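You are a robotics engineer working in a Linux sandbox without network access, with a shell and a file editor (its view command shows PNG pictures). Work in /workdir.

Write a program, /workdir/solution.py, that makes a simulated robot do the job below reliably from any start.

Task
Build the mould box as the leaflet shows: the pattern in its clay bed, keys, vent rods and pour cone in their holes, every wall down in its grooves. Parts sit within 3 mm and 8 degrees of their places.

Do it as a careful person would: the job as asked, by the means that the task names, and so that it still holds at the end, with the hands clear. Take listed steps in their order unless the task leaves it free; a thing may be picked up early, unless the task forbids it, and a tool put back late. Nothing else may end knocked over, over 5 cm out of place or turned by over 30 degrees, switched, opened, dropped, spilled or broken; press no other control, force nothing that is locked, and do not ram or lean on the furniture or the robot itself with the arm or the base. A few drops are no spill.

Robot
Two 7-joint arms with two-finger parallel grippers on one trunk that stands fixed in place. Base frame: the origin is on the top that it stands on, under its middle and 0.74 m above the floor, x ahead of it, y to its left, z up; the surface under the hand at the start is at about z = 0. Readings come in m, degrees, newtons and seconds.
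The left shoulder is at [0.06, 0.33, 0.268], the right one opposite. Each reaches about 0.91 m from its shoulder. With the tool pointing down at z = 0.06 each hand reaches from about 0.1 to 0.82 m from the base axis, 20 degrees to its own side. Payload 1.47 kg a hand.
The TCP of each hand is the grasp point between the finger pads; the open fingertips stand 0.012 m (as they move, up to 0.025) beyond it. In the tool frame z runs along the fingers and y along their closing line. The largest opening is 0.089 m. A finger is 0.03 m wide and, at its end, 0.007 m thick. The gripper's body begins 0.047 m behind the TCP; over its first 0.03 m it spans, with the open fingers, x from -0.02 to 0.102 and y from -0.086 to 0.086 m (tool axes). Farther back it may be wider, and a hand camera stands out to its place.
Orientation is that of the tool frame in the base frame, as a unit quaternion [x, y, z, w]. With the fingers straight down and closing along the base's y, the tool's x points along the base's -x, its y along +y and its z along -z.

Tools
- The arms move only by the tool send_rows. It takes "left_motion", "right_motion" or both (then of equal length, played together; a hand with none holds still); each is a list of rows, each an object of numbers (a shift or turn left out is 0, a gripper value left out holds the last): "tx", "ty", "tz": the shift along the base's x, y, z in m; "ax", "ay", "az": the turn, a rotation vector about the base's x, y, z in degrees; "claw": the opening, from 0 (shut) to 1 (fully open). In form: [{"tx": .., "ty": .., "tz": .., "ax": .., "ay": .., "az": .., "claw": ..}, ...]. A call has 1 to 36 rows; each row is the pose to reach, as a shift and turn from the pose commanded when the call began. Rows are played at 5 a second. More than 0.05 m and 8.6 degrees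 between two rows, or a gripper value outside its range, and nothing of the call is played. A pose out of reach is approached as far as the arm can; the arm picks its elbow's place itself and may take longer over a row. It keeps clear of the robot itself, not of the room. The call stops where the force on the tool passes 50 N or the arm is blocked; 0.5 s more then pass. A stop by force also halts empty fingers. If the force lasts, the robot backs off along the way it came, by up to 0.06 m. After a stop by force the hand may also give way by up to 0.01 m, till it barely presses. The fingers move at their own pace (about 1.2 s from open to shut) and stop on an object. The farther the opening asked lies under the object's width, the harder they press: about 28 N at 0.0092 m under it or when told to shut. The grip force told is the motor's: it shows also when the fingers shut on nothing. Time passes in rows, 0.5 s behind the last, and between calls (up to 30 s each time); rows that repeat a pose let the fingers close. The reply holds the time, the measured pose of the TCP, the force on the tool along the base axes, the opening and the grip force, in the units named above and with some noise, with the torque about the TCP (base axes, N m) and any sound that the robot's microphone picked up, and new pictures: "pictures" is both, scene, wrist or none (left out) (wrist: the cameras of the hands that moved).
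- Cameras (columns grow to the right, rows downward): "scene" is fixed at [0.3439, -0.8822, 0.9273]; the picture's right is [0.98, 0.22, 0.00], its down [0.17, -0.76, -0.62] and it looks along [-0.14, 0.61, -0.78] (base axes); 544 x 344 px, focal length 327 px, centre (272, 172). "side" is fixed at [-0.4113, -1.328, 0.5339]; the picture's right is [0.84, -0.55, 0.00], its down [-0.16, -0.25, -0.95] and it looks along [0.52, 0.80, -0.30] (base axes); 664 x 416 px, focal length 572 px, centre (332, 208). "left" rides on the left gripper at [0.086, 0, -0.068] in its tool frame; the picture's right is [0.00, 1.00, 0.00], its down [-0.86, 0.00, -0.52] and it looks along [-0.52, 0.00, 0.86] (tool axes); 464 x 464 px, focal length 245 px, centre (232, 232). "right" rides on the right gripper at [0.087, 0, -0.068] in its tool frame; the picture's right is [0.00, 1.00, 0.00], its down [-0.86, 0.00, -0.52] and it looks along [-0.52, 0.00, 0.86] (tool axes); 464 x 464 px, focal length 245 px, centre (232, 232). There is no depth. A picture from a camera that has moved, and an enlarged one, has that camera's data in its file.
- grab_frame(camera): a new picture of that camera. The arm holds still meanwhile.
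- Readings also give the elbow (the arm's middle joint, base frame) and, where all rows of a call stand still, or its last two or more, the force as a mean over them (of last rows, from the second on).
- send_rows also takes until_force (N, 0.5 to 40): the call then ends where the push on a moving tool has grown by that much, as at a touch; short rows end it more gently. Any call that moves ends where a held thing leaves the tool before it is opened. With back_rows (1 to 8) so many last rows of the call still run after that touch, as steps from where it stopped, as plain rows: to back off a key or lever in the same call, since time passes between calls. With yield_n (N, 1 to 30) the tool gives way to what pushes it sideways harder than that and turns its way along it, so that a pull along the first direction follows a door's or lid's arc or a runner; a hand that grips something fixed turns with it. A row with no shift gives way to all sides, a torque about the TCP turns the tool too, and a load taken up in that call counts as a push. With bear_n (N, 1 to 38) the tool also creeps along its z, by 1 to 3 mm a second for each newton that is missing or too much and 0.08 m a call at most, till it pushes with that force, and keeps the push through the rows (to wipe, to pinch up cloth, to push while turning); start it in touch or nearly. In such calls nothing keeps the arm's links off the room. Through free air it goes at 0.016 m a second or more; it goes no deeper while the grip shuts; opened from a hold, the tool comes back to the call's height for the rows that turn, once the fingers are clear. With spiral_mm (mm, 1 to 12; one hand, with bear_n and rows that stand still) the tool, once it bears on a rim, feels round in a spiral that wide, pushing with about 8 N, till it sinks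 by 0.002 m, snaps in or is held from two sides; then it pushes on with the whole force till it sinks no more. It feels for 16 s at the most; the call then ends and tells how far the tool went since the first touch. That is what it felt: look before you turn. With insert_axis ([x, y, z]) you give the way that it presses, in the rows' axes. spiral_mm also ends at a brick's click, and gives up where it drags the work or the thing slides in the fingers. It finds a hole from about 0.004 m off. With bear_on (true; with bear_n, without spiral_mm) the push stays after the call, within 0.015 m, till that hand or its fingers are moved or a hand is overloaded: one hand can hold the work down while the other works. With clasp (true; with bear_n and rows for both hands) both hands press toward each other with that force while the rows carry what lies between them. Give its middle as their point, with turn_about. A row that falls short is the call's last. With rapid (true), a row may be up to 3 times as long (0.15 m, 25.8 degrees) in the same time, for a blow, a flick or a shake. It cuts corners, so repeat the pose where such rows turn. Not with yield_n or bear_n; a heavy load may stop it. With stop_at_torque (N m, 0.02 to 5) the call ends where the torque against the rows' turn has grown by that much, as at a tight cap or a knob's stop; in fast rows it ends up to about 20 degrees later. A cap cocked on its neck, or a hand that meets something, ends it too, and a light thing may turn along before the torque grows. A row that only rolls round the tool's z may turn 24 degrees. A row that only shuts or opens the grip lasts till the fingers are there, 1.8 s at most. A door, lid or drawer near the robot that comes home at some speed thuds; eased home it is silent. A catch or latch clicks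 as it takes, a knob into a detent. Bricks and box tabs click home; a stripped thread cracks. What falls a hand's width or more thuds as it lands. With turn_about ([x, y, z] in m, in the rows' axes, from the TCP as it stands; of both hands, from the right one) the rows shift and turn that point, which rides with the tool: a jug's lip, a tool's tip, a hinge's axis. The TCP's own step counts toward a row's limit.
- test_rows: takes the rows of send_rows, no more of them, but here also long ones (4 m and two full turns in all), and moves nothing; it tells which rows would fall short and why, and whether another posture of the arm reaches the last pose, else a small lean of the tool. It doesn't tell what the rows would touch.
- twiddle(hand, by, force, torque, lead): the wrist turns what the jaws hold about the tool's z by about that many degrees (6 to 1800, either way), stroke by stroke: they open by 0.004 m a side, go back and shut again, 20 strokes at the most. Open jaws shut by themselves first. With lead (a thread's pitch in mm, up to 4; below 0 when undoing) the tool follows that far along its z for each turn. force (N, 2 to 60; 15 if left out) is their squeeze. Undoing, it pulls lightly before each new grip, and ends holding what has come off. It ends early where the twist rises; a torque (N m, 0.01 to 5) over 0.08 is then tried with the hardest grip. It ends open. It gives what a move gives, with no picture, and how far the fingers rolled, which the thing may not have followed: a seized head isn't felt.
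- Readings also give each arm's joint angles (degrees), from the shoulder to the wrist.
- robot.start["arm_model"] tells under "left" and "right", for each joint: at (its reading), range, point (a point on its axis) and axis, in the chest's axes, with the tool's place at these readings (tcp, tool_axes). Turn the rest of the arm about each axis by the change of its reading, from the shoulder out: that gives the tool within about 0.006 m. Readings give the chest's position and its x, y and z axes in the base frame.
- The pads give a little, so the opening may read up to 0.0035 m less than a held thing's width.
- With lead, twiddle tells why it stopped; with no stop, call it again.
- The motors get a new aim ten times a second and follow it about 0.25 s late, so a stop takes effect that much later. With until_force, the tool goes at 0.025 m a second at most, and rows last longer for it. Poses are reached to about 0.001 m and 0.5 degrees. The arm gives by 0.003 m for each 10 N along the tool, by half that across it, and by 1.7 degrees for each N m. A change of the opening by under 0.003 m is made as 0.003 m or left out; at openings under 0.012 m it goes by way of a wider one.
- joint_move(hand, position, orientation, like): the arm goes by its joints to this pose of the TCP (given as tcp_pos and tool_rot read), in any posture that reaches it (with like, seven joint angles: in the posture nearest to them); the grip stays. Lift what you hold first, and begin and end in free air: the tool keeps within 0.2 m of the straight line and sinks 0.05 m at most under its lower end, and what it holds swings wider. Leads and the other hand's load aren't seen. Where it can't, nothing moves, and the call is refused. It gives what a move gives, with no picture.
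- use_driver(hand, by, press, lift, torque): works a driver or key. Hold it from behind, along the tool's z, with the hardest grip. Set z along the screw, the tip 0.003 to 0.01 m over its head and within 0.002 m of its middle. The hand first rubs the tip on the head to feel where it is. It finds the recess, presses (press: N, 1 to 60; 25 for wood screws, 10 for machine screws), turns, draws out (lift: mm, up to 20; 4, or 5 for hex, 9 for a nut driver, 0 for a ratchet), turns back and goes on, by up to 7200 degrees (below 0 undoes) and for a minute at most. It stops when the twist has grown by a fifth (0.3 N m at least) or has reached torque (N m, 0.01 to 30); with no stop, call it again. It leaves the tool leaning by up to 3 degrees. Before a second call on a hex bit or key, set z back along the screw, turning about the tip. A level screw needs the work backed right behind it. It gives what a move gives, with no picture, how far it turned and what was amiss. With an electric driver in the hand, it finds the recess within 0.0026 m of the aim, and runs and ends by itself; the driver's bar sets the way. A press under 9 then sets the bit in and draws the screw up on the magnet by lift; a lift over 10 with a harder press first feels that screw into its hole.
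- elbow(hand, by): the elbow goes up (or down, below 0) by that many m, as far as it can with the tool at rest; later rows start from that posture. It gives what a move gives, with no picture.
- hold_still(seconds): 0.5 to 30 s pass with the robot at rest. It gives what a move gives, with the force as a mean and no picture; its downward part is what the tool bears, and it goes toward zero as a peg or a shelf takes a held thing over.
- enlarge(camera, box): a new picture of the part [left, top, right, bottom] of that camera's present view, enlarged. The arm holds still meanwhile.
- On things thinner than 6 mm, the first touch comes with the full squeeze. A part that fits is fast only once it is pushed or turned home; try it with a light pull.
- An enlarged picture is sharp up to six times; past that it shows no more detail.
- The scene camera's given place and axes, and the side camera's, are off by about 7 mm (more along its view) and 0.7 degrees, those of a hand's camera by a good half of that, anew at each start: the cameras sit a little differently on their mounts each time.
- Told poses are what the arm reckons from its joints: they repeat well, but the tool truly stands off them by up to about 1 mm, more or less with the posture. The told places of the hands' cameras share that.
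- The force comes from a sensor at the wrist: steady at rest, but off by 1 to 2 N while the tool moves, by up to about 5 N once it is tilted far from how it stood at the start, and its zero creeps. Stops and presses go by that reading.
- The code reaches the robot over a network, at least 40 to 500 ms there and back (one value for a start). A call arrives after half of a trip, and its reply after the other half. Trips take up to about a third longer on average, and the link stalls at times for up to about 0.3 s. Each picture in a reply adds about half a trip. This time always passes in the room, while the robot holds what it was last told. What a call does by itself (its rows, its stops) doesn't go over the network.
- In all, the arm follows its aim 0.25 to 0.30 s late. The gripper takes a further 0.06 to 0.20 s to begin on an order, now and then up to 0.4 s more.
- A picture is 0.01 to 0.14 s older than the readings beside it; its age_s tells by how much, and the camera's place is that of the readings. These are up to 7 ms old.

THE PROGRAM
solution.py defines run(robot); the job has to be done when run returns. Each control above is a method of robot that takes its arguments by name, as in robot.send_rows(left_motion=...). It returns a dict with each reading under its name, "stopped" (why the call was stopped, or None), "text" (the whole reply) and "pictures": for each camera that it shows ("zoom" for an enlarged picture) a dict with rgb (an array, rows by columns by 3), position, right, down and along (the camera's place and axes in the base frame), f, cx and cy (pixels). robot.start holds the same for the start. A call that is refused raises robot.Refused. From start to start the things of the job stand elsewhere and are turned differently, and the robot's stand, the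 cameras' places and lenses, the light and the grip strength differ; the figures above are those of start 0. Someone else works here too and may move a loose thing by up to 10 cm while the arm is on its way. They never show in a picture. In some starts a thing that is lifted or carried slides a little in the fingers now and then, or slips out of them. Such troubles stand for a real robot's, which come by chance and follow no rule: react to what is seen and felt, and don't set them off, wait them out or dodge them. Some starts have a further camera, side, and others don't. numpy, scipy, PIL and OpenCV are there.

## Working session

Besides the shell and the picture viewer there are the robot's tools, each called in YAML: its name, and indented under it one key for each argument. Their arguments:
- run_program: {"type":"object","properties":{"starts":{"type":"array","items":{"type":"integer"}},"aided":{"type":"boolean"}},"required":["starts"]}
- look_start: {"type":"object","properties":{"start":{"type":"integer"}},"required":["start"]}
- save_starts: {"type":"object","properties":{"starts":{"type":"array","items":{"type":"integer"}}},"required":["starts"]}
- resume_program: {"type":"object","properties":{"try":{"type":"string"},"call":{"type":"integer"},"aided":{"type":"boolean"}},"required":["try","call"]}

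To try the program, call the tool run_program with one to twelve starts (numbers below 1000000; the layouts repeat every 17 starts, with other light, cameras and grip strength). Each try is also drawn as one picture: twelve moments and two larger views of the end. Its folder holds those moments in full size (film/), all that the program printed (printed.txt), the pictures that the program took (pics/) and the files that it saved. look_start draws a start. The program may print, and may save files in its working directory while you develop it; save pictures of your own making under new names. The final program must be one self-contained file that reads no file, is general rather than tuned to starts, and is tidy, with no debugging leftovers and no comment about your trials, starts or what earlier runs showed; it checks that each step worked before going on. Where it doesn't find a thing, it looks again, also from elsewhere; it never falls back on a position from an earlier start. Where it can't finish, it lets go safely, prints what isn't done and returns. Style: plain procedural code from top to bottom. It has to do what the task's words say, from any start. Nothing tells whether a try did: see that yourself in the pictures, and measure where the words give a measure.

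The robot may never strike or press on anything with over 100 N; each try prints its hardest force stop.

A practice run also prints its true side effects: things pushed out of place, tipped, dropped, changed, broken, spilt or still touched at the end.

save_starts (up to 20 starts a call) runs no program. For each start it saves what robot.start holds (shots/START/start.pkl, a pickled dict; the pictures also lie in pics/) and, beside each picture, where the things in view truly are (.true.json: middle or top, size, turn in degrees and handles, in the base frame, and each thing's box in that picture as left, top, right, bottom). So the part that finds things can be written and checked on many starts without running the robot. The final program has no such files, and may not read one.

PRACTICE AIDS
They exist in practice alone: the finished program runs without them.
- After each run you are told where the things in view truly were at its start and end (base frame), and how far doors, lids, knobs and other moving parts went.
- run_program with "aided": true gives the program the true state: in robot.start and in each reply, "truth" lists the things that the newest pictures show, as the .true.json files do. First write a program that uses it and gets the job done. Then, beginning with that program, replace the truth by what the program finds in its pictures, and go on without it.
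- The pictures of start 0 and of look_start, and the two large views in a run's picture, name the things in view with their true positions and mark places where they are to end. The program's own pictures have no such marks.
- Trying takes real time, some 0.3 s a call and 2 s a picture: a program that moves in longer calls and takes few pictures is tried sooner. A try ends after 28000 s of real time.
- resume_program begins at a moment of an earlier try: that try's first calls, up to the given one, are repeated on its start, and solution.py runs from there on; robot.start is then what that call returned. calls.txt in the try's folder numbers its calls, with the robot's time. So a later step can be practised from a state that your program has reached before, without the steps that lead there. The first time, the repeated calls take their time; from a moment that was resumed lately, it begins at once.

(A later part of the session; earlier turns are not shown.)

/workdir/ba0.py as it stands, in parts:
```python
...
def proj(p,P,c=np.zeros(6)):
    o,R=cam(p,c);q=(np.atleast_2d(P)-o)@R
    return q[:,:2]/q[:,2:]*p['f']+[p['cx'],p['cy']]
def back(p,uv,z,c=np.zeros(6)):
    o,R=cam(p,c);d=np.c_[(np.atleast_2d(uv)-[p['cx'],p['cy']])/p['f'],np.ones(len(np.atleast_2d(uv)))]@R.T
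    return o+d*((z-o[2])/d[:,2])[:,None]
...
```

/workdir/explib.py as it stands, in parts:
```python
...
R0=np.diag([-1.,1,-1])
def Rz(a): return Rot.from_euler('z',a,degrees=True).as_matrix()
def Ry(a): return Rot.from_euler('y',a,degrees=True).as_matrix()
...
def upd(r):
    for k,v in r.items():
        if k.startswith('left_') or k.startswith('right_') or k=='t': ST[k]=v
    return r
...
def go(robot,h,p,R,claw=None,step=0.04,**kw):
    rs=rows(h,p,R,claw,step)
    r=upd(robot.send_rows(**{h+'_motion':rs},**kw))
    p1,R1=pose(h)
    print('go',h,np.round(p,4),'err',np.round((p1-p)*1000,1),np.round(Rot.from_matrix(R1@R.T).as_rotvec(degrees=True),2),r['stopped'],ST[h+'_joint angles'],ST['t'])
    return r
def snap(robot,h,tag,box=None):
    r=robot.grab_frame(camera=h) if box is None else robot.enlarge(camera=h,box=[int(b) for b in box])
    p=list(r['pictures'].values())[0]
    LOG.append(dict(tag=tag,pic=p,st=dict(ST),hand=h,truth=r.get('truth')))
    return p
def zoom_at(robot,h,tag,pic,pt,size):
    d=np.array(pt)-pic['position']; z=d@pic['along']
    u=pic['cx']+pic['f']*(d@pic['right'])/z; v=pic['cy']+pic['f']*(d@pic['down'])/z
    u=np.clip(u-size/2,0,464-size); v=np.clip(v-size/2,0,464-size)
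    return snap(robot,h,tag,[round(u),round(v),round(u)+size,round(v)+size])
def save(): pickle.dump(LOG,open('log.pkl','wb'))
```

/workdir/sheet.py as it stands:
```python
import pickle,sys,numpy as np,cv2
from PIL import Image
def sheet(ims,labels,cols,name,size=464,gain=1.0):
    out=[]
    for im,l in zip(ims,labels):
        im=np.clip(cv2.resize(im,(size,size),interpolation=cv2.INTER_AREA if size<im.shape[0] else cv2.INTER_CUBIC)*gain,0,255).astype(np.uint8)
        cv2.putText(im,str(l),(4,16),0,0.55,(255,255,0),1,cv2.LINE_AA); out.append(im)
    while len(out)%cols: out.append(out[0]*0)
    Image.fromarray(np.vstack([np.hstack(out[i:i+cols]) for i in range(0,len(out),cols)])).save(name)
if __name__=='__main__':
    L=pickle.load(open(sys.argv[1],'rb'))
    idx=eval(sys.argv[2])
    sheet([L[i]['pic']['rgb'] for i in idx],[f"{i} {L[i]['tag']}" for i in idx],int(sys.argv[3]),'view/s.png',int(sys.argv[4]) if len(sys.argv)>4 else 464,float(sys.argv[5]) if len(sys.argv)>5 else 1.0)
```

```bash
cd /workdir
cat explib.py > solution.py; cat >> solution.py <<'E'
def jm(robot,h,p,R,like=None):
    kw={} if like is None else {'like':like}
    r=upd(robot.joint_move(hand=h,position=[float(x) for x in p],orientation=list(Rot.from_matrix(R).as_quat()),**kw))
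    print('jm',h,r[h+'_tcp_pos'],r[h+'_joint angles'],r['t'])
def claw(robot,h,w):
    r=upd(robot.send_rows(**{h+'_motion':[{'claw':min(1,w/0.0888)}]})); print('claw',w,r[h+'_gripper_width'],r[h+'_gripper_force'],r[h+'_ft_force'],r['stopped'])
def run(robot):
    upd(robot.start); T=robot.start['truth']
    g=lambda n:[t for t in T if t['name']==n]
    b=np.array([0.3523,-0.0604,0.052])
    go(robot,'right',[0.35,-0.5,0.3],Rz(-60)@R0)
    for yaw in (30,130,230):
        R=Rz(yaw)@R0
        go(robot,'left',b+[0,0,0.14]-R[:,0]*0.04,R); snap(robot,'left','board')
    RL=np.array([[0,0,1.],[-1,0,0],[0,-1,0]]).T
    go(robot,'left',[0.35,0.25,0.25],Rz(90)@R0)
    RL=Rz(90)@R0@Ry(70)
    print(RL)
    go(robot,'left',[0.30,0.20,0.2],Rz(-90)@R0@Ry(-0)) if 0 else None
    RL=np.c_[[0,0,1.],[-1,0,0],[0,-1,0]]
    jm(robot,'left',[0.30,0.02,0.2],RL)
    hold=np.array([0.30,-0.16,0.31])
    h='right'
    for n,k,tip,w in (('mould key',1,0.016,0.03),('pour cone',0,0.044,0.045),('vent rod',1,0.05,0.025)):
        q=np.array(g(n)[k]['centre']); R=Rz(-90)@R0 if n!='vent rod' else Rz(-170)@R0
        go(robot,h,[q[0],q[1],0.2],R,claw=w/0.0888)
        go(robot,h,[q[0],q[1],tip+0.025],R,step=0.02)
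        claw(robot,h,0)
        p=snap(robot,h,n+' gripped',[172,232,292,352])
        go(robot,h,[q[0],q[1],0.2],R)
        p=snap(robot,h,n+' lifted',[172,232,292,352])
        for yaw in (-90,-180):
            go(robot,h,hold,Rz(yaw)@R0)
            p=snap(robot,'left',n+' side'); zoom_at(robot,'left',n+' sidez',p,hold-[0,0,0.035],110)
        go(robot,h,[q[0],q[1],0.2],R)
        go(robot,h,[q[0],q[1],tip+0.025+0.03],R)
        r=go(robot,h,[q[0],q[1],tip+0.025-0.003],R,step=0.004,until_force=4); print(r['text'][:300])
        claw(robot,h,w)
        go(robot,h,[q[0],q[1],0.2],R)
    save()
E
```

```text
(no output)
```

run_program:
  starts: [9]
  aided: true

```text
start 9: the program ran to its end; ended at 110 s after 60 calls; force stops 0; side effects: none; picture: runs/006_start9/film.png
truly, at the start (base frame, m): moulding board middle [0.352, -0.061, 0.026], turned -87.0 degrees; small bottle pattern middle [0.457, -0.282, 0.028], turned -157.0 degrees; mould key middle [0.285, 0.128, 0.015], turned -44.0 degrees; mould key middle [0.229, -0.186, 0.015], turned -13.0 degrees; mould key middle [0.126, -0.209, 0.015], turned 140.0 degrees; mould key middle [0.172, -0.185, 0.015], turned -98.0 degrees; vent rod middle [0.328, -0.292, 0.036], turned -89.0 degrees; vent rod middle [0.329, -0.337, 0.036], turned -89.0 degrees; pour cone middle [0.383, -0.254, 0.029], turned -169.0 degrees; corner post middle [0.358, 0.12, 0.044], turned 145.0 degrees; corner post middle [0.496, 0.04, 0.044], turned -85.0 degrees; corner post middle [0.59, 0.254, 0.044], turned 44.0 degrees; corner post middle [0.609, 0.173, 0.044], turned 19.0 degrees; short box wall middle [0.317, 0.216, 0.042], turned -58.0 degrees; short box wall middle [0.349, 0.236, 0.042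], turned -58.0 degrees; long box wall middle [0.381, 0.257, 0.042], turned -58.0 degrees
truly, at the end (base frame, m): moulding board middle [0.352, -0.061, 0.026], turned -87.0 degrees; small bottle pattern middle [0.457, -0.282, 0.028], turned -157.0 degrees; mould key middle [0.285, 0.128, 0.015], turned -44.0 degrees; mould key middle [0.229, -0.186, 0.015], turned -12.0 degrees; mould key middle [0.126, -0.209, 0.015], turned 140.0 degrees; mould key middle [0.172, -0.185, 0.015], turned -98.0 degrees; vent rod middle [0.328, -0.292, 0.036], turned -89.0 degrees; vent rod middle [0.329, -0.337, 0.036], turned -91.0 degrees; pour cone middle [0.384, -0.253, 0.029], turned -169.0 degrees; corner post middle [0.358, 0.12, 0.044], turned 145.0 degrees; corner post middle [0.496, 0.04, 0.044], turned -85.0 degrees; corner post middle [0.59, 0.254, 0.044], turned 44.0 degrees; corner post middle [0.609, 0.173, 0.044], turned 19.0 degrees; short box wall middle [0.317, 0.216, 0.042], turned -58.0 degrees; short box wall middle [0.349, 0.236, 0.042], turned -58.0 degrees; long box wall middle [0.381, 0.257, 0.042], turned -58.0 degrees
-0.16] None [23.7, -13.9, -11.0, 155.0, -4.0, 38.9, -73.8] 75.2
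go right [ 0.383 -0.254  0.066] err [0.5 0.3 2.4] [ 0.08  0.08 -0.16] stopped in row 9 (right hand): the force on the tool changed by as much as was asked; the commanded pose now lies on the row's line, as far along as the tool got [24.1, -8.3, -11.3, 156.3, -2.8, 32.0, -74.6] 78.1
t: 78.1
left_tcp_pos: [0.3002, 0.0199, 0.2]
left_tool_rot: [0.5, -0.5, 0.5, 0.5]
left_ft_force: [1.6, 1.9, 0.2]
left_moment: [0.14, 0.01, -0.27]
left_gripper_width: 0.0888
left_gripper_force: 0.1
left_joint angles: [101.6, -87.7, -91.1, 166.7, 55.7, 3.0, -146.1]
left_elbow: [0.17, 0.6061, 0.2791]
ri
claw 0.045 0.0456 0.0 [-0.1, 0.2, 0.0] None
go right [ 0.383 -0.254  0.2  ] err [-0.5  0.   0.8] [-0.32 -0.32  0.32] None [23.1, -26.1, -8.9, 146.3, -4.9, 59.4, -72.8] 81.4
go right [ 0.329 -0.337  0.2  ] err [-0.2  0.3 -0.3] [ 0.37 -0.31 -0.36] None [0.2, -40.6, -1.7, 156.3, -0.8, 64.0, -10.5] 84.5
go right [ 0.329 -0.337  0.075] err [ 0.  -0.3 -0.8] [-0.14  0.33  0.44] None [0.2, -22.8, -1.9, 168.0, -1.6, 35.1, -10.7] 86.8
claw 0 0.006 20.5 [-0.1, 0.6, 0.1] None
go right [ 0.329 -0.337  0.2  ] err [-0.2 -0.5  0.6] [-0.22 -0.13 -0.13] None [0.2, -40.4, -1.5, 156.0, -1.3, 64.2, -10.3] 90.7
go right [ 0.3  -0.16  0.31] err [ 0.3  0.5 -0.4] [ 0.16  0.32 -0.16] None [31.4, -36.3, 2.8, 135.5, 1.9, 81.0, -56.5] 94.4
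go right [ 0.3  -0.16  0.31] err [0.4 0.4 0.2] [-0.    0.11 -0.  ] None [9.3, -39.0, 18.7, 135.2, 11.8, 82.5, 22.5] 98.7
go right [ 0.329 -0.337  0.2  ] err [-0.4 -0.7 -0.6] [ 0.02 -0.23  0.21] None [2.0, -40.5, -3.4, 156.2, -2.4, 64.1, -9.8] 101.9
go right [ 0.329 -0.337  0.105] err [ 0.1 -0.2  0.6] [-0.02  0.23 -0.36] None [1.9, -29.2, -3.8, 166.0, -2.7, 43.4, -9.2] 103.4
go right [ 0.329 -0.337  0.072] err [0.3 0.  2.4] [-0.09 -0.24  0.33] stopped in row 9 (right hand): the force on the tool changed by as much as was asked; the commanded pose now lies on the row's line, as far along as the tool got [2.0, -23.1, -4.1, 168.3, -2.9, 34.5, -9.7] 106.3
t: 106.3
left_tcp_pos: [0.3002, 0.0199, 0.2]
left_tool_rot: [0.5, -0.5, 0.5, 0.5]
left_ft_force: [1.7, 2.0, 0.1]
left_moment: [0.13, 0.01, -0.28]
left_gripper_width: 0.0888
left_gripper_force: 0.1
left_joint angles: [101.6, -87.8, -91.1, 166.7, 55.6, 3.0, -146.1]
left_elbow: [0.1699, 0.6059, 0.2791]
claw 0.025 0.0248 0.1 [0.0, 0.1, 0.1] None
go right [ 0.329 -0.337  0.2  ] err [-0.4  0.6  0.2] [-0.01  0.11 -0.24] None [2.0, -40.3, -3.0, 155.9, -2.2, 64.5, -9.2] 109.7
```

```bash
cd /workdir; d=$(ls -d runs/* | tail -1); grep -v '^go\|^left_' $d/printed.txt | cut -c1-220; python3 sheet.py $d/log.pkl "[3,4,5,6,7,8,10,12,14,16,18,20]" 4 400 1.2
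```

```text
[[-7.59437276e-17 -1.00000000e+00 -2.08653677e-16]
 [-3.42020143e-01  2.22044605e-16 -9.39692621e-01]
 [ 9.39692621e-01  0.00000000e+00 -3.42020143e-01]]
jm left [0.2998, 0.0197, 0.1997] [101.6, -87.9, -91.2, 166.8, 55.8, 3.0, -146.4] 22.2
claw 0 0.0148 21.2 [-0.2, -0.1, 0.0] None
t: 49.6
rig
claw 0.03 0.03 0.1 [-0.2, 0.0, -0.1] None
claw 0 0.0283 20.4 [-0.1, 0.3, 0.0] None
t: 78.1
ri
claw 0.045 0.0456 0.0 [-0.1, 0.2, 0.0] None
claw 0 0.006 20.5 [-0.1, 0.6, 0.1] None
t: 106.3
claw 0.025 0.0248 0.1 [0.0, 0.1, 0.1] None
```

View /workdir/view/s.png

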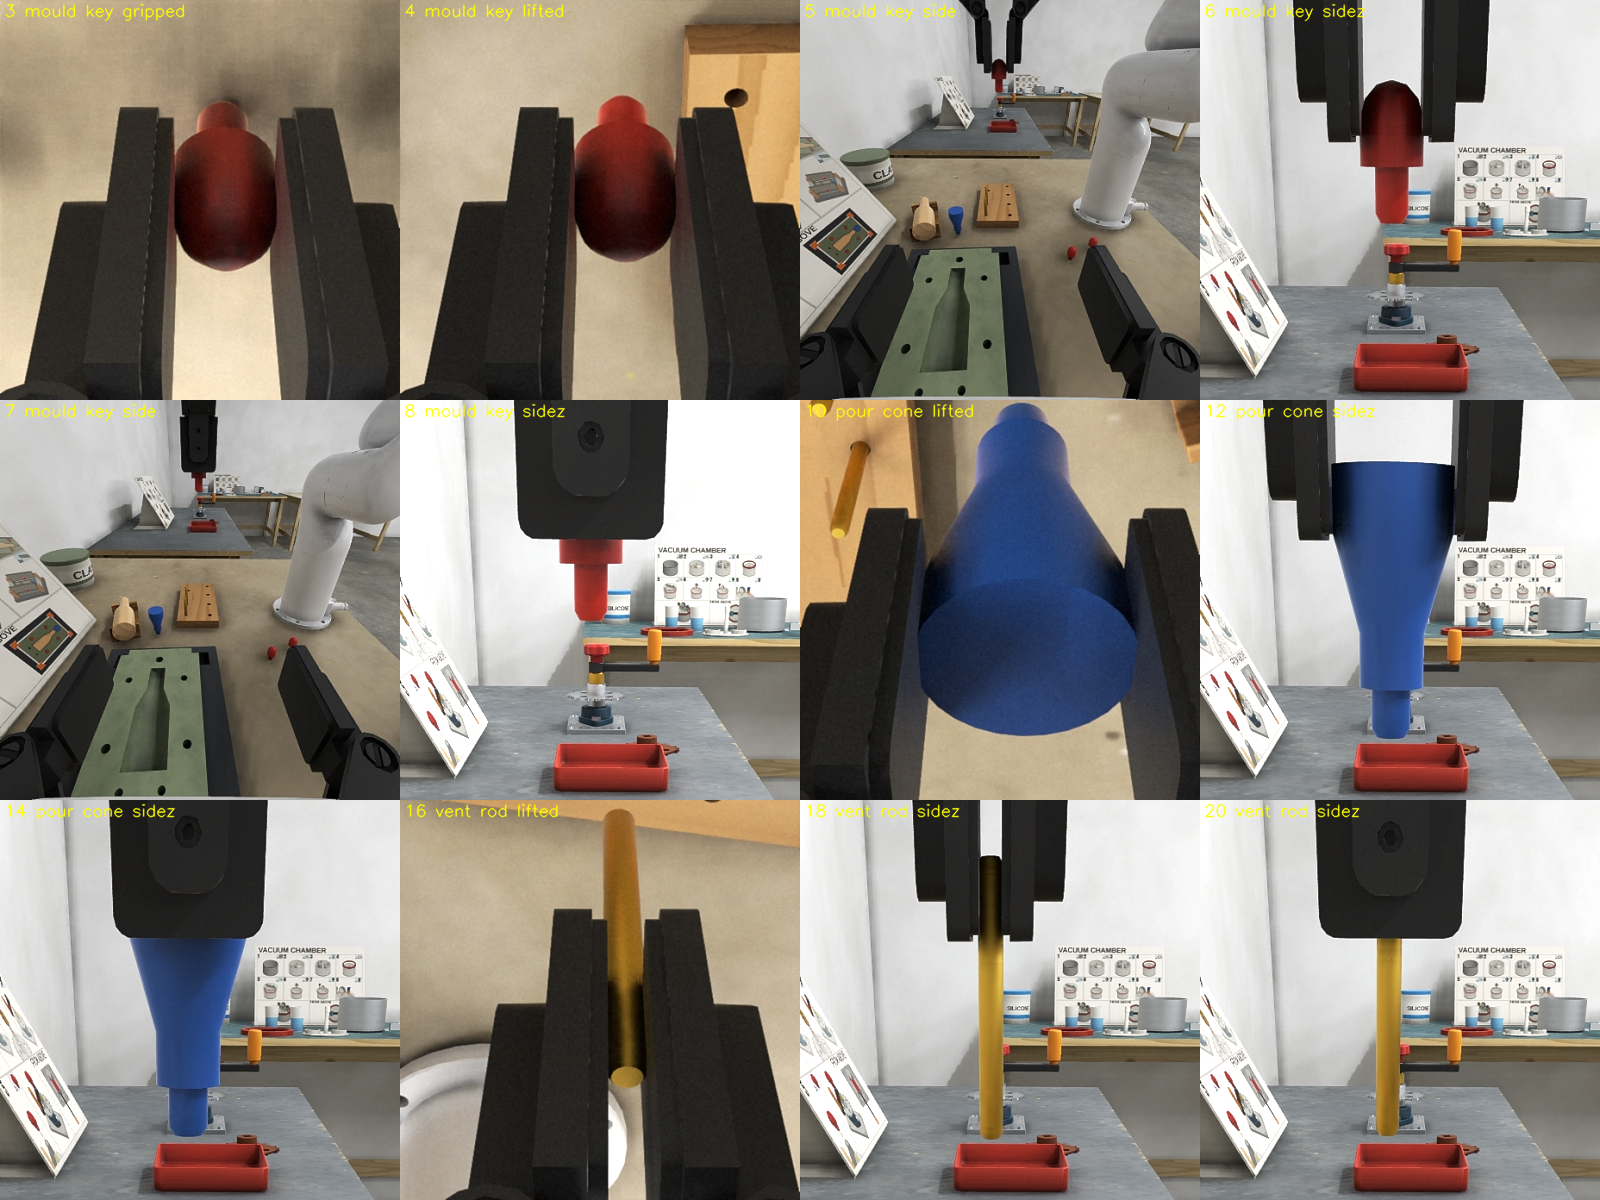

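```bash
cd /workdir; cat > meas1.py <<'E'
from ba0 import *
import sys
L2=pickle.load(open('runs/006_start9/log.pkl','rb'))
cR,cc,ang=pickle.load(open('cal9.pkl','rb'))
H=np.array([[74,0],[40,36],[40,-36],[-40,40],[-40,-40],[-75,18],[-75,-18]])/1000
a=np.radians(ang);Rb=np.array([[np.cos(a),-np.sin(a)],[np.sin(a),np.cos(a)]])
obs=[]
for i in range(3):
    p=L2[i]['pic'];g=p['rgb'].astype(float)[...,1];im=p['rgb'].astype(float)
    green=((im[...,1]>im[...,0]*1.05)&(im[...,1]>im[...,2]*1.1)&(im[...,1]>50));lvl=np.median(g[green])
    n,lab,st,ce=cv2.connectedComponentsWithStats((g<lvl*.7).astype(np.uint8))
    for k in range(1,n):
        if 25<st[k,4]<900:
            q=(back(p,ce[k]+.5,.052)[0,:2]-cc)@Rb;d=np.linalg.norm(H-q,axis=1)
            if d.min()<.012: obs.append((i,d.argmin(),ce[k]+.5))
def res(x): return np.concatenate([(back(L2[i]['pic'],uv,.052,x[:6])[0,:2]-(H[j]@Rb.T+cc+x[6:8]))*1000 for i,j,uv in obs])
s=least_squares(res,np.zeros(8),x_scale=.001);cL=s.x[:6];print(len(obs),s.x*1000,s.fun.std())
out=[]
for i in (6,12,18,8):
    l=L2[i];p=l['pic'];tcp=np.array(l['st']['right_tcp_pos']);R=Rot.from_quat(l['st']['right_tool_rot']).as_matrix()
    lat=R[:,1] if i!=8 else R[:,0]; nrm=0 if i!=8 else 0.0075*np.sign(R[1,1])*R[:,1]
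    res_=0.0001;w,h=500,800
    X,Z=np.meshgrid((np.arange(w)-w/2+.5)*res_,(np.arange(h)+.5)*res_)
    P=tcp+X.reshape(-1,1)*lat+Z.reshape(-1,1)*R[:,2]+nrm
    uv=(proj(p,P,cL)-.5).reshape(h,w,2).astype(np.float32)
    im=cv2.remap(p['rgb'],uv[...,0],uv[...,1],cv2.INTER_CUBIC)
    f=im.astype(float);sat=(f.max(2)-f.min(2))/(f.max(2)+1)
    if i!=8:
        m=(sat>.45)&(f.max(2)>25)
        n,lab,st,ce=cv2.connectedComponentsWithStats(m.astype(np.uint8));k=lab[300,250];m=lab==k
        ys=np.where(m.any(1))[0];print(l['tag'],ys[0]/10,ys[-1]/10,[(y/10,int(m[y].sum())/10) for y in list(range(ys[0],ys[-1]-20,20))+list(range(ys[-1]-20,ys[-1],4))])
    for y in range(0,h,50): cv2.line(im,(0,y),(20 if y%100 else 40,y),(255,0,255),1)
    for x in range(0,w,50): cv2.line(im,(x,h-20),(x,h),(255,0,255),1)
    out.append(im)
Image.fromarray(np.hstack(out)).resize((1600,640)).save('view/s.png')
E
python3 meas1.py | sed 's/np.float64//g'
```

```text
21 [ 1.71905346  0.72690808  4.65432322  1.8410783   3.74217873 -3.71553538
  0.03014318  0.17848825] 0.09407768846054142
mould key sidez 13.6 42.3 [(13.6, 0.8), (15.6, 8.2), (17.6, 9.1), (19.6, 9.8), (21.6, 10.6), (23.6, 11.7), (25.6, 13.9), (27.6, 14.5), (29.6, 14.4), (31.6, 7.6), (33.6, 7.7), (35.6, 7.7), (37.6, 7.7), (39.6, 7.7), (40.3, 7.5), (40.7, 7.1), (41.1, 6.7), (41.5, 6.2), (41.9, 5.8)]
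pour cone sidez 9.8 69.4 [(9.8, 5.0), (11.8, 23.2), (13.8, 23.2), (15.8, 23.1), (17.8, 23.3), (19.8, 23.7), (21.8, 24.3), (23.8, 25.3), (25.8, 24.6), (27.8, 23.4), (29.8, 23.0), (31.8, 22.2), (33.8, 21.2), (35.8, 20.3), (37.8, 19.3), (39.8, 18.2), (41.8, 17.0), (43.8, 16.0), (45.8, 15.4), (47.8, 15.3), (49.8, 15.4), (51.8, 15.3), (53.8, 15.3), (55.8, 15.3), (57.8, 9.5), (59.8, 9.4), (61.8, 9.5), (63.8, 9.4), (65.8, 9.5), (67.4, 9.0), (67.8, 8.4), (68.2, 8.0), (68.6, 7.4), (69.0, 6.6)]
vent rod sidez 8.8 69.1 [(8.8, 1.2), (10.8, 2.2), (12.8, 2.5), (14.8, 2.7), (16.8, 2.7), (18.8, 2.7), (20.8, 2.8), (22.8, 3.3), (24.8, 5.5), (26.8, 5.7), (28.8, 5.7), (30.8, 5.7), (32.8, 5.7), (34.8, 5.7), (36.8, 5.7), (38.8, 5.7), (40.8, 5.6), (42.8, 5.6), (44.8, 16.8), (46.8, 10.6), (48.8, 12.0), (50.8, 8.0), (52.8, 5.8), (54.8, 5.9), (56.8, 5.7), (58.8, 5.7), (60.8, 5.6), (62.8, 5.5), (64.8, 5.6), (66.8, 5.6), (67.1, 5.7), (67.5, 5.5), (67.9, 5.1), (68.3, 4.5), (68.7, 4.1)]
```

View /workdir/view/s.png

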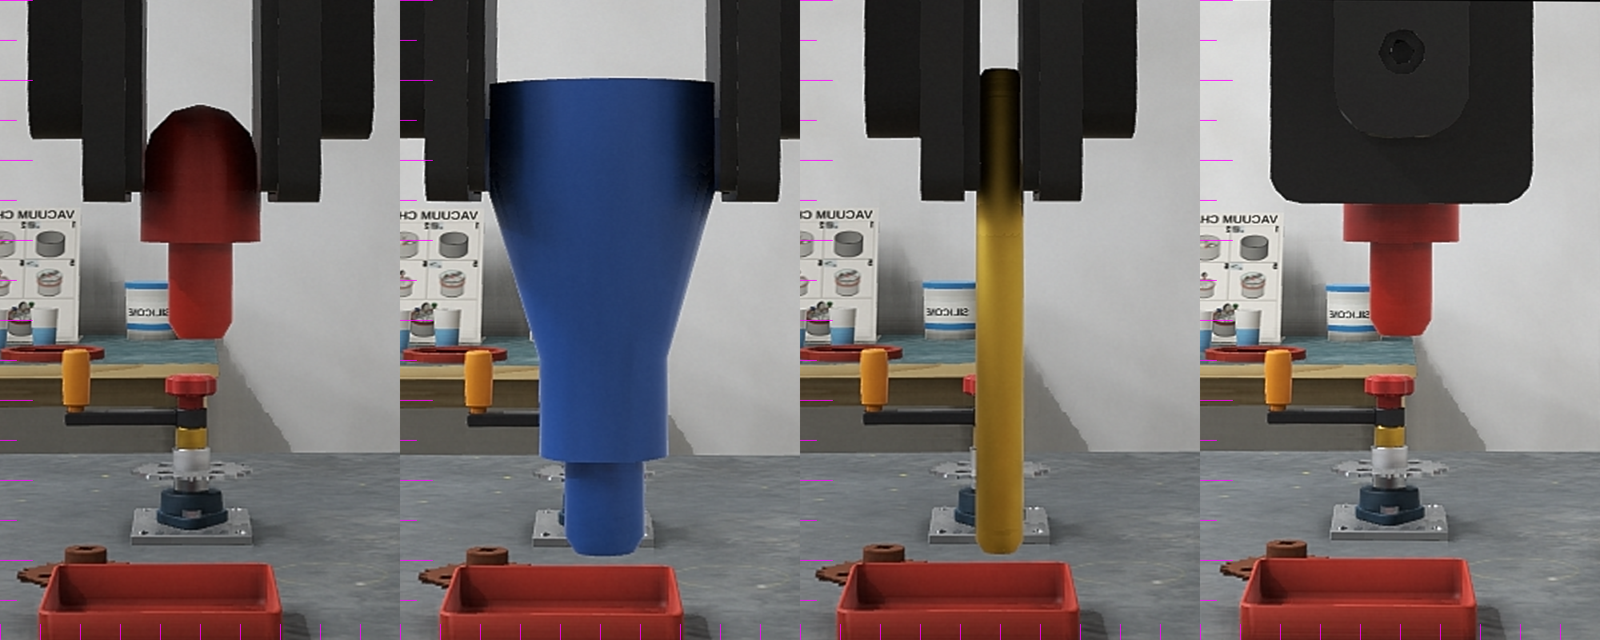

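```bash
cd /workdir
mkdir -p src; cat > src/a_head.py <<'E'
"""Builds the mould box: pattern, keys, vent rods, pour cone, corner posts, short walls, long walls."""
import itertools

import cv2
import numpy as np
from scipy import ndimage
from scipy.optimize import least_squares
from scipy.spatial.transform import Rotation

MM = 0.001
HANDS = ("left", "right")
SIDE = {"left": 1, "right": -1}
SHOULDER = {"left": np.array([0.06, 0.33, 0.268]), "right": np.array([0.06, -0.33, 0.268])}
FULL_OPENING = 0.0888
UP = np.array([0.0, 0.0, 1.0])


# ---------------------------------------------------------------- poses (4 x 4 matrices, degrees)

def unit(v):
    return v / np.linalg.norm(v, axis=-1, keepdims=True)


def wrap(angle):
    return (angle + 180.0) % 360.0 - 180.0


def heading(v):
    return np.degrees(np.arctan2(v[1], v[0]))


def pose_of(position=(0, 0, 0), turn=(0, 0, 0)):
    pose = np.eye(4)
    pose[:3, :3] = Rotation.from_rotvec(turn, degrees=True).as_matrix()
    pose[:3, 3] = position
    return pose


def turn_of(matrix):
    return Rotation.from_matrix(matrix[:3, :3]).as_rotvec(degrees=True)


def inverse(pose):
    back = np.eye(4)
    back[:3, :3] = pose[:3, :3].T
    back[:3, 3] = -pose[:3, 3] @ pose[:3, :3]
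    return back


def apply(pose, points):
    return np.asarray(points) @ pose[:3, :3].T + pose[:3, 3]


def shifted(pose, by):
    moved = pose.copy()
    moved[:3, 3] += by
    return moved


def tool_pose(position, yaw, tilt=0.0):
    """Fingers down with the camera's side toward yaw; a tilt above 0 lifts the camera's side."""
    return pose_of(position, (0, 0, yaw)) @ pose_of(turn=(0, -tilt, 0)) @ pose_of(turn=(180, 0, 0))


def tool_yaw(pose):
    return heading(pose[:3, 1]) + 90.0
E
cat > exp_survey.py <<'E'
import pickle
LOG=[]
def note(job,reply):
    for k,v in reply.items():
        if k.startswith(HANDS): job['now'][k]=v
    return reply
def measured(job,hand):
    pose=np.eye(4); pose[:3,:3]=Rotation.from_quat(job['now'][hand+'_tool_rot']).as_matrix(); pose[:3,3]=job['now'][hand+'_tcp_pos']; return pose
def polar(hand,pose):
    d=pose[:3,3]-SHOULDER[hand]; az=heading(d)
    return np.array([np.hypot(*d[:2]),az,pose[2,3],wrap(tool_yaw(pose)-az)])
def sweep(job,hand,b):
    a=job['aim'][hand]; pa,pb=polar(hand,a),polar(hand,b)
    j7=SIDE[hand]*job['now'][hand+'_joint angles'][6]; pa[3]=j7+wrap(pa[3]-j7)
    ra=pose_of(turn=(0,0,-tool_yaw(a)))@a; rb=pose_of(turn=(0,0,-tool_yaw(b)))@b
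    rv=turn_of(rb@inverse(ra))
    n=int(max(np.linalg.norm(a[:3,3]-b[:3,3])/0.035,(abs(pb[1]+pb[3]-pa[1]-pa[3])+np.linalg.norm(rv))/8))+1
    out=[]
    for f in np.arange(1,n+1)/n:
        r,az,z,w=pa+(pb-pa)*f
        T=pose_of(turn=(0,0,az+w))@pose_of(turn=rv*f)@ra
        T[:3,3]=[SHOULDER[hand][0]+r*np.cos(np.radians(az)),SHOULDER[hand][1]+r*np.sin(np.radians(az)),z]
        out.append(T)
    return out
def play(job,hand,poses):
    for i in range(0,len(poses),20):
        a=job['aim'][hand]; ch=poses[i:i+20]
        rows=[dict(zip(('tx','ty','tz','ax','ay','az'),map(float,np.r_[p[:3,3]-a[:3,3],turn_of(p@inverse(a))]))) for p in ch]
        r=note(job,job['robot'].send_rows(**{hand+'_motion':rows})); job['aim'][hand]=ch[-1]
        m=measured(job,hand); e=np.linalg.norm(m[:3,3]-ch[-1][:3,3])
        if r['stopped'] or e>0.003: print('SHORT',hand,e,r['stopped'],ch[-1][:3,3],r[hand+'_joint angles']); job['aim'][hand]=m
def station(hand,az,r,z,w,tilt):
    az=az*SIDE[hand]
    return tool_pose([SHOULDER[hand][0]+r*np.cos(np.radians(az)),SHOULDER[hand][1]+r*np.sin(np.radians(az)),z],az+w*SIDE[hand],tilt)
def snap(job,hand,tag):
    r=job['robot'].grab_frame(camera=hand); LOG.append(dict(tag=tag,hand=hand,pic=r['pictures'][hand],st=dict(job['now']),truth=r.get('truth')))
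def run(robot):
    job=dict(robot=robot,now={}); note(job,robot.start); job['aim']={h:measured(job,h) for h in HANDS}
    b=np.array(robot.start['truth'][0]['centre'])
    for h in HANDS: play(job,h,sweep(job,h,station(h,70,0.33,0.36,-90,0)))
    for h in HANDS:
        for az in (95,60,25,-10,-45,-72):
            play(job,h,sweep(job,h,station(h,az,0.37,0.38,-90 if az>-60 else -90,15))); snap(job,h,f'survey{az}')
        d=b-SHOULDER[h]; az=heading(d)
        for w in (-110,0,110):
            T=tool_pose([b[0],b[1],0.2],az+w*SIDE[h]); T[:3,3]-=T[:3,0]*0.04
            play(job,h,sweep(job,h,T)); snap(job,h,'board')
        play(job,h,sweep(job,h,station(h,70,0.33,0.36,-90,0)))
    pickle.dump(LOG,open('log.pkl','wb'))
E
cat src/a_head.py exp_survey.py > solution.py
```

```text
(no output)
```

run_program:
  starts: [0,3,13]
  aided: true

```text
start 0: the program crashed; ended at 37 s after 23 calls; force stops 0; side effects: none; picture: runs/007_start0/film.png
truly, at the start (base frame, m): moulding board middle [0.277, -0.216, 0.026], turned -41.0 degrees; small bottle pattern middle [0.39, -0.444, 0.028], turned -174.0 degrees; mould key middle [0.451, -0.451, 0.015], turned -174.0 degrees; mould key middle [0.395, -0.602, 0.015], turned -19.0 degrees; mould key middle [0.02, -0.433, 0.015], turned -48.0 degrees; mould key middle [0.167, -0.527, 0.015], turned 87.0 degrees; vent rod middle [0.296, -0.41, 0.036], turned -90.0 degrees; vent rod middle [0.296, -0.455, 0.036], turned -90.0 degrees; pour cone middle [0.131, -0.439, 0.029], turned 47.0 degrees; corner post middle [0.37, 0.265, 0.044], turned 113.0 degrees; corner post middle [0.397, 0.171, 0.044], turned -152.0 degrees; corner post middle [0.461, 0.138, 0.044], turned 91.0 degrees; corner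 post middle [0.387, 0.077, 0.044], turned 9.0 degrees; short box wall middle [0.113, 0.085, 0.042], turned -113.0 degrees; short box wall middle [0.148, 0.07, 0.042], turned -113.0 degrees; long box wall middle [0.183, 0.055, 0.042], turned -113.0 degrees
truly, at the end (base frame, m): moulding board middle [0.277, -0.216, 0.026], turned -41.0 degrees; small bottle pattern middle [0.39, -0.444, 0.028], turned -174.0 degrees; mould key middle [0.451, -0.451, 0.015], turned -174.0 degrees; mould key middle [0.395, -0.602, 0.015], turned -19.0 degrees; mould key middle [0.02, -0.433, 0.015], turned -48.0 degrees; mould key middle [0.167, -0.527, 0.015], turned 87.0 degrees; vent rod middle [0.296, -0.41, 0.036], turned -90.0 degrees; vent rod middle [0.296, -0.455, 0.036], turned -90.0 degrees; pour cone middle [0.131, -0.439, 0.029], turned 47.0 degrees; corner post middle [0.37, 0.265, 0.044], turned 113.0 degrees; corner post middle [0.397, 0.171, 0.044], turned -152.0 degrees; corner post middle [0.461, 0.138, 0.044], turned 91.0 degrees; corner post middle [0.387, 0.077, 0.044], turned 9.0 degrees; short box wall middle [0.113, 0.085, 0.042], turned -113.0 degrees; short box wall middle [0.148, 0.07, 0.042], turned -113.0 degrees; long box wall middle [0.183, 0.055, 0.042], turned -113.0 degrees
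Traceback (most recent call last):
  File "solution.py", line 114, in run
    play(job,h,sweep(job,h,station(h,70,0.33,0.36,-90,0)))
    ~~~~^^^^^^^^^^^^^^^^^^^^^^^^^^^^^^^^^^^^^^^^^^^^^^^^^^
  File "solution.py", line 95, in play
    r=note(job,job['robot'].send_rows(**{hand+'_motion':rows})); job['aim'][hand]=ch[-1]
               ~~~~~~~~~~~~~~~~~~~~~~^^^^^^^^^^^^^^^^^^^^^^^^^
Refused: row 1 steps farther than a row can; nothing moved

start 3: the program crashed; ended at 34 s after 23 calls; force stops 0; side effects: none; picture: runs/007_start3/film.png
truly, at the start (base frame, m): moulding board middle [0.337, -0.175, 0.026], turned -88.0 degrees; small bottle pattern middle [0.433, -0.383, 0.028], turned -171.0 degrees; mould key middle [0.203, -0.293, 0.015], turned 95.0 degrees; mould key middle [0.484, -0.154, 0.015], turned -25.0 degrees; mould key middle [0.133, -0.4, 0.015], turned -53.0 degrees; mould key middle [0.431, -0.523, 0.015], turned -83.0 degrees; vent rod middle [0.346, -0.36, 0.036], turned -90.0 degrees; vent rod middle [0.346, -0.405, 0.036], turned -90.0 degrees; pour cone middle [0.512, -0.361, 0.029], turned 115.0 degrees; corner post middle [0.513, -0.104, 0.044], turned -58.0 degrees; corner post middle [0.127, -0.122, 0.044], turned 88.0 degrees; corner post middle [0.462, 0.227, 0.044], turned 175.0 degrees; corner post middle [0.52, -0.026, 0.044], turned 102.0 degrees; short box wall middle [0.205, 0.114, 0.042], turned -115.0 degrees; short box wall middle [0.24, 0.098, 0.042], turned -115.0 degrees; long box wall middle [0.274, 0.082, 0.042], turned -115.0 degrees
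truly, at the end (base frame, m): moulding board middle [0.337, -0.175, 0.026], turned -88.0 degrees; small bottle pattern middle [0.433, -0.383, 0.028], turned -171.0 degrees; mould key middle [0.203, -0.293, 0.015], turned 95.0 degrees; mould key middle [0.484, -0.154, 0.015], turned -25.0 degrees; mould key middle [0.133, -0.4, 0.015], turned -53.0 degrees; mould key middle [0.431, -0.523, 0.015], turned -83.0 degrees; vent rod middle [0.346, -0.36, 0.036], turned -90.0 degrees; vent rod middle [0.346, -0.405, 0.036], turned -90.0 degrees; pour cone middle [0.512, -0.361, 0.029], turned 115.0 degrees; corner post middle [0.513, -0.104, 0.044], turned -58.0 degrees; corner post middle [0.127, -0.122, 0.044], turned 88.0 degrees; corner post middle [0.462, 0.227, 0.044], turned 175.0 degrees; corner post middle [0.52, -0.026, 0.044], turned 102.0 degrees; short box wall middle [0.205, 0.114, 0.042], turned -115.0 degrees; short box wall middle [0.24, 0.098, 0.042], turned -115.0 degrees; long box wall middle [0.274, 0.082, 0.042], turned -115.0 degrees
Traceback (most recent call last):
  File "solution.py", line 114, in run
    play(job,h,sweep(job,h,station(h,70,0.33,0.36,-90,0)))
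    ~~~~^^^^^^^^^^^^^^^^^^^^^^^^^^^^^^^^^^^^^^^^^^^^^^^^^^
  File "solution.py", line 95, in play
    r=note(job,job['robot'].send_rows(**{hand+'_motion':rows})); job['aim'][hand]=ch[-1]
               ~~~~~~~~~~~~~~~~~~~~~~^^^^^^^^^^^^^^^^^^^^^^^^^
Refused: row 1 steps farther than a row can; nothing moved

start 13: the program crashed; ended at 32 s after 23 calls; force stops 0; side effects: none; picture: runs/007_start13/film.png
truly, at the start (base frame, m): moulding board middle [0.244, -0.148, 0.026], turned -89.0 degrees; small bottle pattern middle [0.382, -0.43, 0.028], turned -164.0 degrees; mould key middle [0.106, -0.194, 0.015], turned 120.0 degrees; mould key middle [0.371, -0.167, 0.015], turned -8.0 degrees; mould key middle [0.412, -0.281, 0.015], turned 64.0 degrees; mould key middle [0.138, -0.5, 0.015], turned -23.0 degrees; vent rod middle [0.255, -0.338, 0.036], turned -92.0 degrees; vent rod middle [0.254, -0.383, 0.036], turned -92.0 degrees; pour cone middle [0.038, -0.438, 0.029], turned 113.0 degrees; corner post middle [0.411, 0.018, 0.044], turned 170.0 degrees; corner post middle [0.018, 0.088, 0.044], turned 127.0 degrees; corner post middle [0.307, 0.244, 0.044], turned 53.0 degrees; corner post middle [0.523, 0.259, 0.044], turned -131.0 degrees; short box wall middle [0.209, 0.109, 0.042], turned -94.0 degrees; short box wall middle [0.247, 0.106, 0.042], turned -94.0 degrees; long box wall middle [0.285, 0.103, 0.042], turned -94.0 degrees
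truly, at the end (base frame, m): moulding board middle [0.244, -0.148, 0.026], turned -89.0 degrees; small bottle pattern middle [0.382, -0.43, 0.028], turned -164.0 degrees; mould key middle [0.106, -0.194, 0.015], turned 120.0 degrees; mould key middle [0.371, -0.167, 0.015], turned -8.0 degrees; mould key middle [0.412, -0.281, 0.015], turned 64.0 degrees; mould key middle [0.138, -0.5, 0.015], turned -23.0 degrees; vent rod middle [0.255, -0.338, 0.036], turned -92.0 degrees; vent rod middle [0.254, -0.383, 0.036], turned -92.0 degrees; pour cone middle [0.038, -0.438, 0.029], turned 113.0 degrees; corner post middle [0.411, 0.018, 0.044], turned 170.0 degrees; corner post middle [0.018, 0.088, 0.044], turned 127.0 degrees; corner post middle [0.307, 0.244, 0.044], turned 53.0 degrees; corner post middle [0.523, 0.259, 0.044], turned -131.0 degrees; short box wall middle [0.209, 0.109, 0.042], turned -94.0 degrees; short box wall middle [0.247, 0.106, 0.042], turned -94.0 degrees; long box wall middle [0.285, 0.103, 0.042], turned -94.0 degrees
Traceback (most recent call last):
  File "solution.py", line 114, in run
    play(job,h,sweep(job,h,station(h,70,0.33,0.36,-90,0)))
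    ~~~~^^^^^^^^^^^^^^^^^^^^^^^^^^^^^^^^^^^^^^^^^^^^^^^^^^
  File "solution.py", line 95, in play
    r=note(job,job['robot'].send_rows(**{hand+'_motion':rows})); job['aim'][hand]=ch[-1]
               ~~~~~~~~~~~~~~~~~~~~~~^^^^^^^^^^^^^^^^^^^^^^^^^
Refused: row 1 steps farther than a row can; nothing moved
```

```bash
cd /workdir; ls runs; d=$(ls -d runs/*_start13 | tail -1); python3 sheet.py $d/log.pkl "[0,1,2,3,4,5,9,10,11,12,13,14]" 4 400 1.0
```

```text
002_start1
003_start9
004_start9
005_start9
006_start9
007_start0
007_start13
007_start3Traceback (most recent call last):
  File "/workdir/sheet.py", line 11, in <module>
    L=pickle.load(open(sys.argv[1],'rb'))
                  ~~~~^^^^^^^^^^^^^^^^^^
FileNotFoundError: [Errno 2] No such file or directory: 'runs/007_start13/log.pkl'
```

View /workdir/view/s.png

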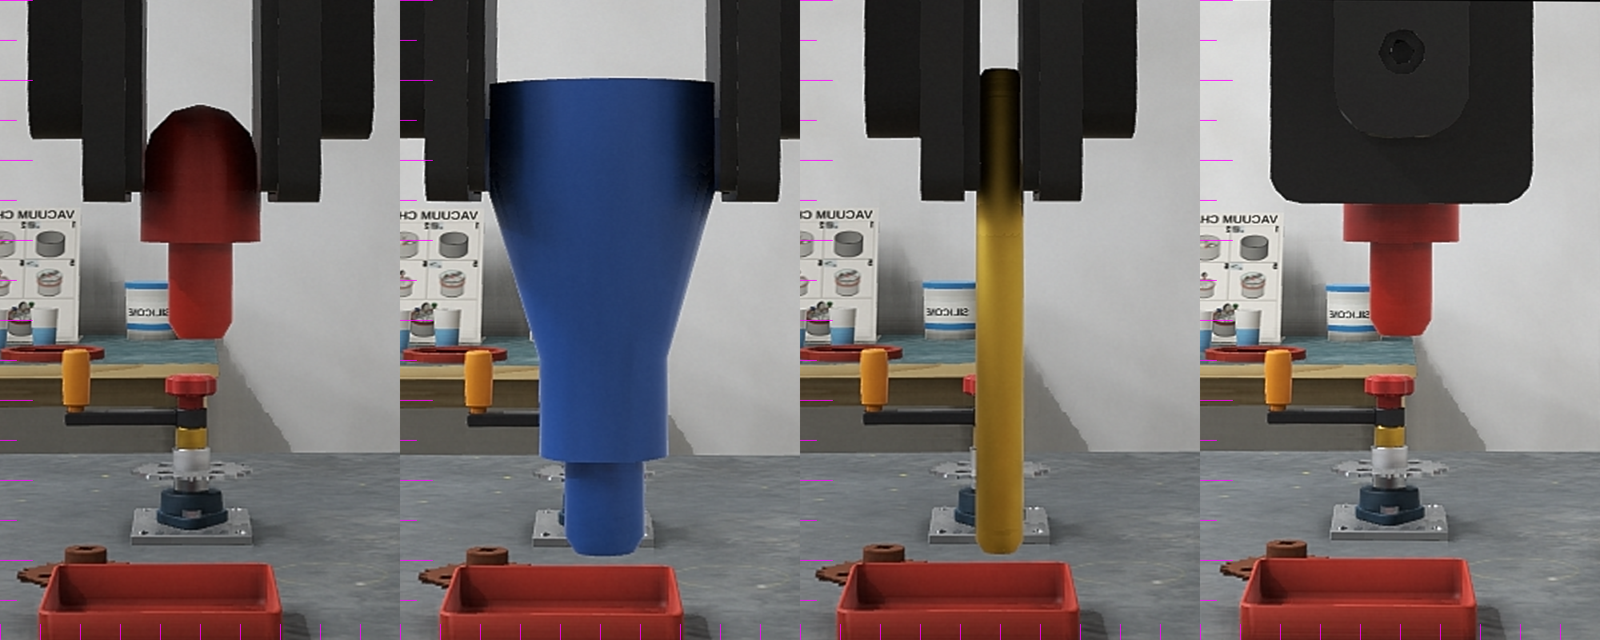

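```bash
cd /workdir; python3 - <<'E'
s=open('exp_survey.py').read()
s=s.replace("np.linalg.norm(a[:3,3]-b[:3,3])/0.035","np.linalg.norm([pb[0]-pa[0],pb[2]-pa[2],np.radians(pb[1]-pa[1])*max(pa[0],pb[0])])/0.045")
s=s.replace("def run(robot):","def run(robot):\n    try: main(robot)\n    finally: pickle.dump(LOG,open('log.pkl','wb'))\ndef main(robot):")
s=s.replace("    for h in HANDS: play(job,h,sweep(job,h,station(h,70,0.33,0.36,-90,0)))\n","    LOG.append(dict(tag='start',start=robot.start,pic=robot.start['pictures']['left']))\n    for h in HANDS: play(job,h,sweep(job,h,station(h,70,0.33,0.36,-90,0)))\n")
open('exp_survey.py','w').write(s)
E
cat src/a_head.py exp_survey.py > solution.py
```

```text
(no output)
```

run_program:
  starts: [13]
  aided: true

```text
start 13: the program ran to its end; ended at 67 s after 43 calls; force stops 0; side effects: none; picture: runs/008_start13/film.png
truly, at the start (base frame, m): moulding board middle [0.244, -0.148, 0.026], turned -89.0 degrees; small bottle pattern middle [0.382, -0.43, 0.028], turned -164.0 degrees; mould key middle [0.106, -0.194, 0.015], turned 120.0 degrees; mould key middle [0.371, -0.167, 0.015], turned -8.0 degrees; mould key middle [0.412, -0.281, 0.015], turned 64.0 degrees; mould key middle [0.138, -0.5, 0.015], turned -23.0 degrees; vent rod middle [0.255, -0.338, 0.036], turned -92.0 degrees; vent rod middle [0.254, -0.383, 0.036], turned -92.0 degrees; pour cone middle [0.038, -0.438, 0.029], turned 113.0 degrees; corner post middle [0.411, 0.018, 0.044], turned 170.0 degrees; corner post middle [0.018, 0.088, 0.044], turned 127.0 degrees; corner post middle [0.307, 0.244, 0.044], turned 53.0 degrees; corner post middle [0.523, 0.259, 0.044], turned -131.0 degrees; short box wall middle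 [0.209, 0.109, 0.042], turned -94.0 degrees; short box wall middle [0.247, 0.106, 0.042], turned -94.0 degrees; long box wall middle [0.285, 0.103, 0.042], turned -94.0 degrees
truly, at the end (base frame, m): moulding board middle [0.244, -0.148, 0.026], turned -89.0 degrees; small bottle pattern middle [0.382, -0.43, 0.028], turned -164.0 degrees; mould key middle [0.106, -0.194, 0.015], turned 120.0 degrees; mould key middle [0.371, -0.167, 0.015], turned -8.0 degrees; mould key middle [0.412, -0.281, 0.015], turned 64.0 degrees; mould key middle [0.138, -0.5, 0.015], turned -23.0 degrees; vent rod middle [0.255, -0.338, 0.036], turned -92.0 degrees; vent rod middle [0.254, -0.383, 0.036], turned -92.0 degrees; pour cone middle [0.038, -0.438, 0.029], turned 113.0 degrees; corner post middle [0.411, 0.018, 0.044], turned 170.0 degrees; corner post middle [0.018, 0.088, 0.044], turned 127.0 degrees; corner post middle [0.307, 0.244, 0.044], turned 53.0 degrees; corner post middle [0.523, 0.259, 0.044], turned -131.0 degrees; short box wall middle [0.209, 0.109, 0.042], turned -94.0 degrees; short box wall middle [0.247, 0.106, 0.042], turned -94.0 degrees; long box wall middle [0.285, 0.103, 0.042], turned -94.0 degrees
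```

```bash
cd /workdir; d=$(ls -d runs/*_start13 | tail -1); python3 sheet.py $d/log.pkl "[1,2,3,4,5,6,10,11,12,13,14,15]" 4 400 1.0
```

```text
(no output)
```

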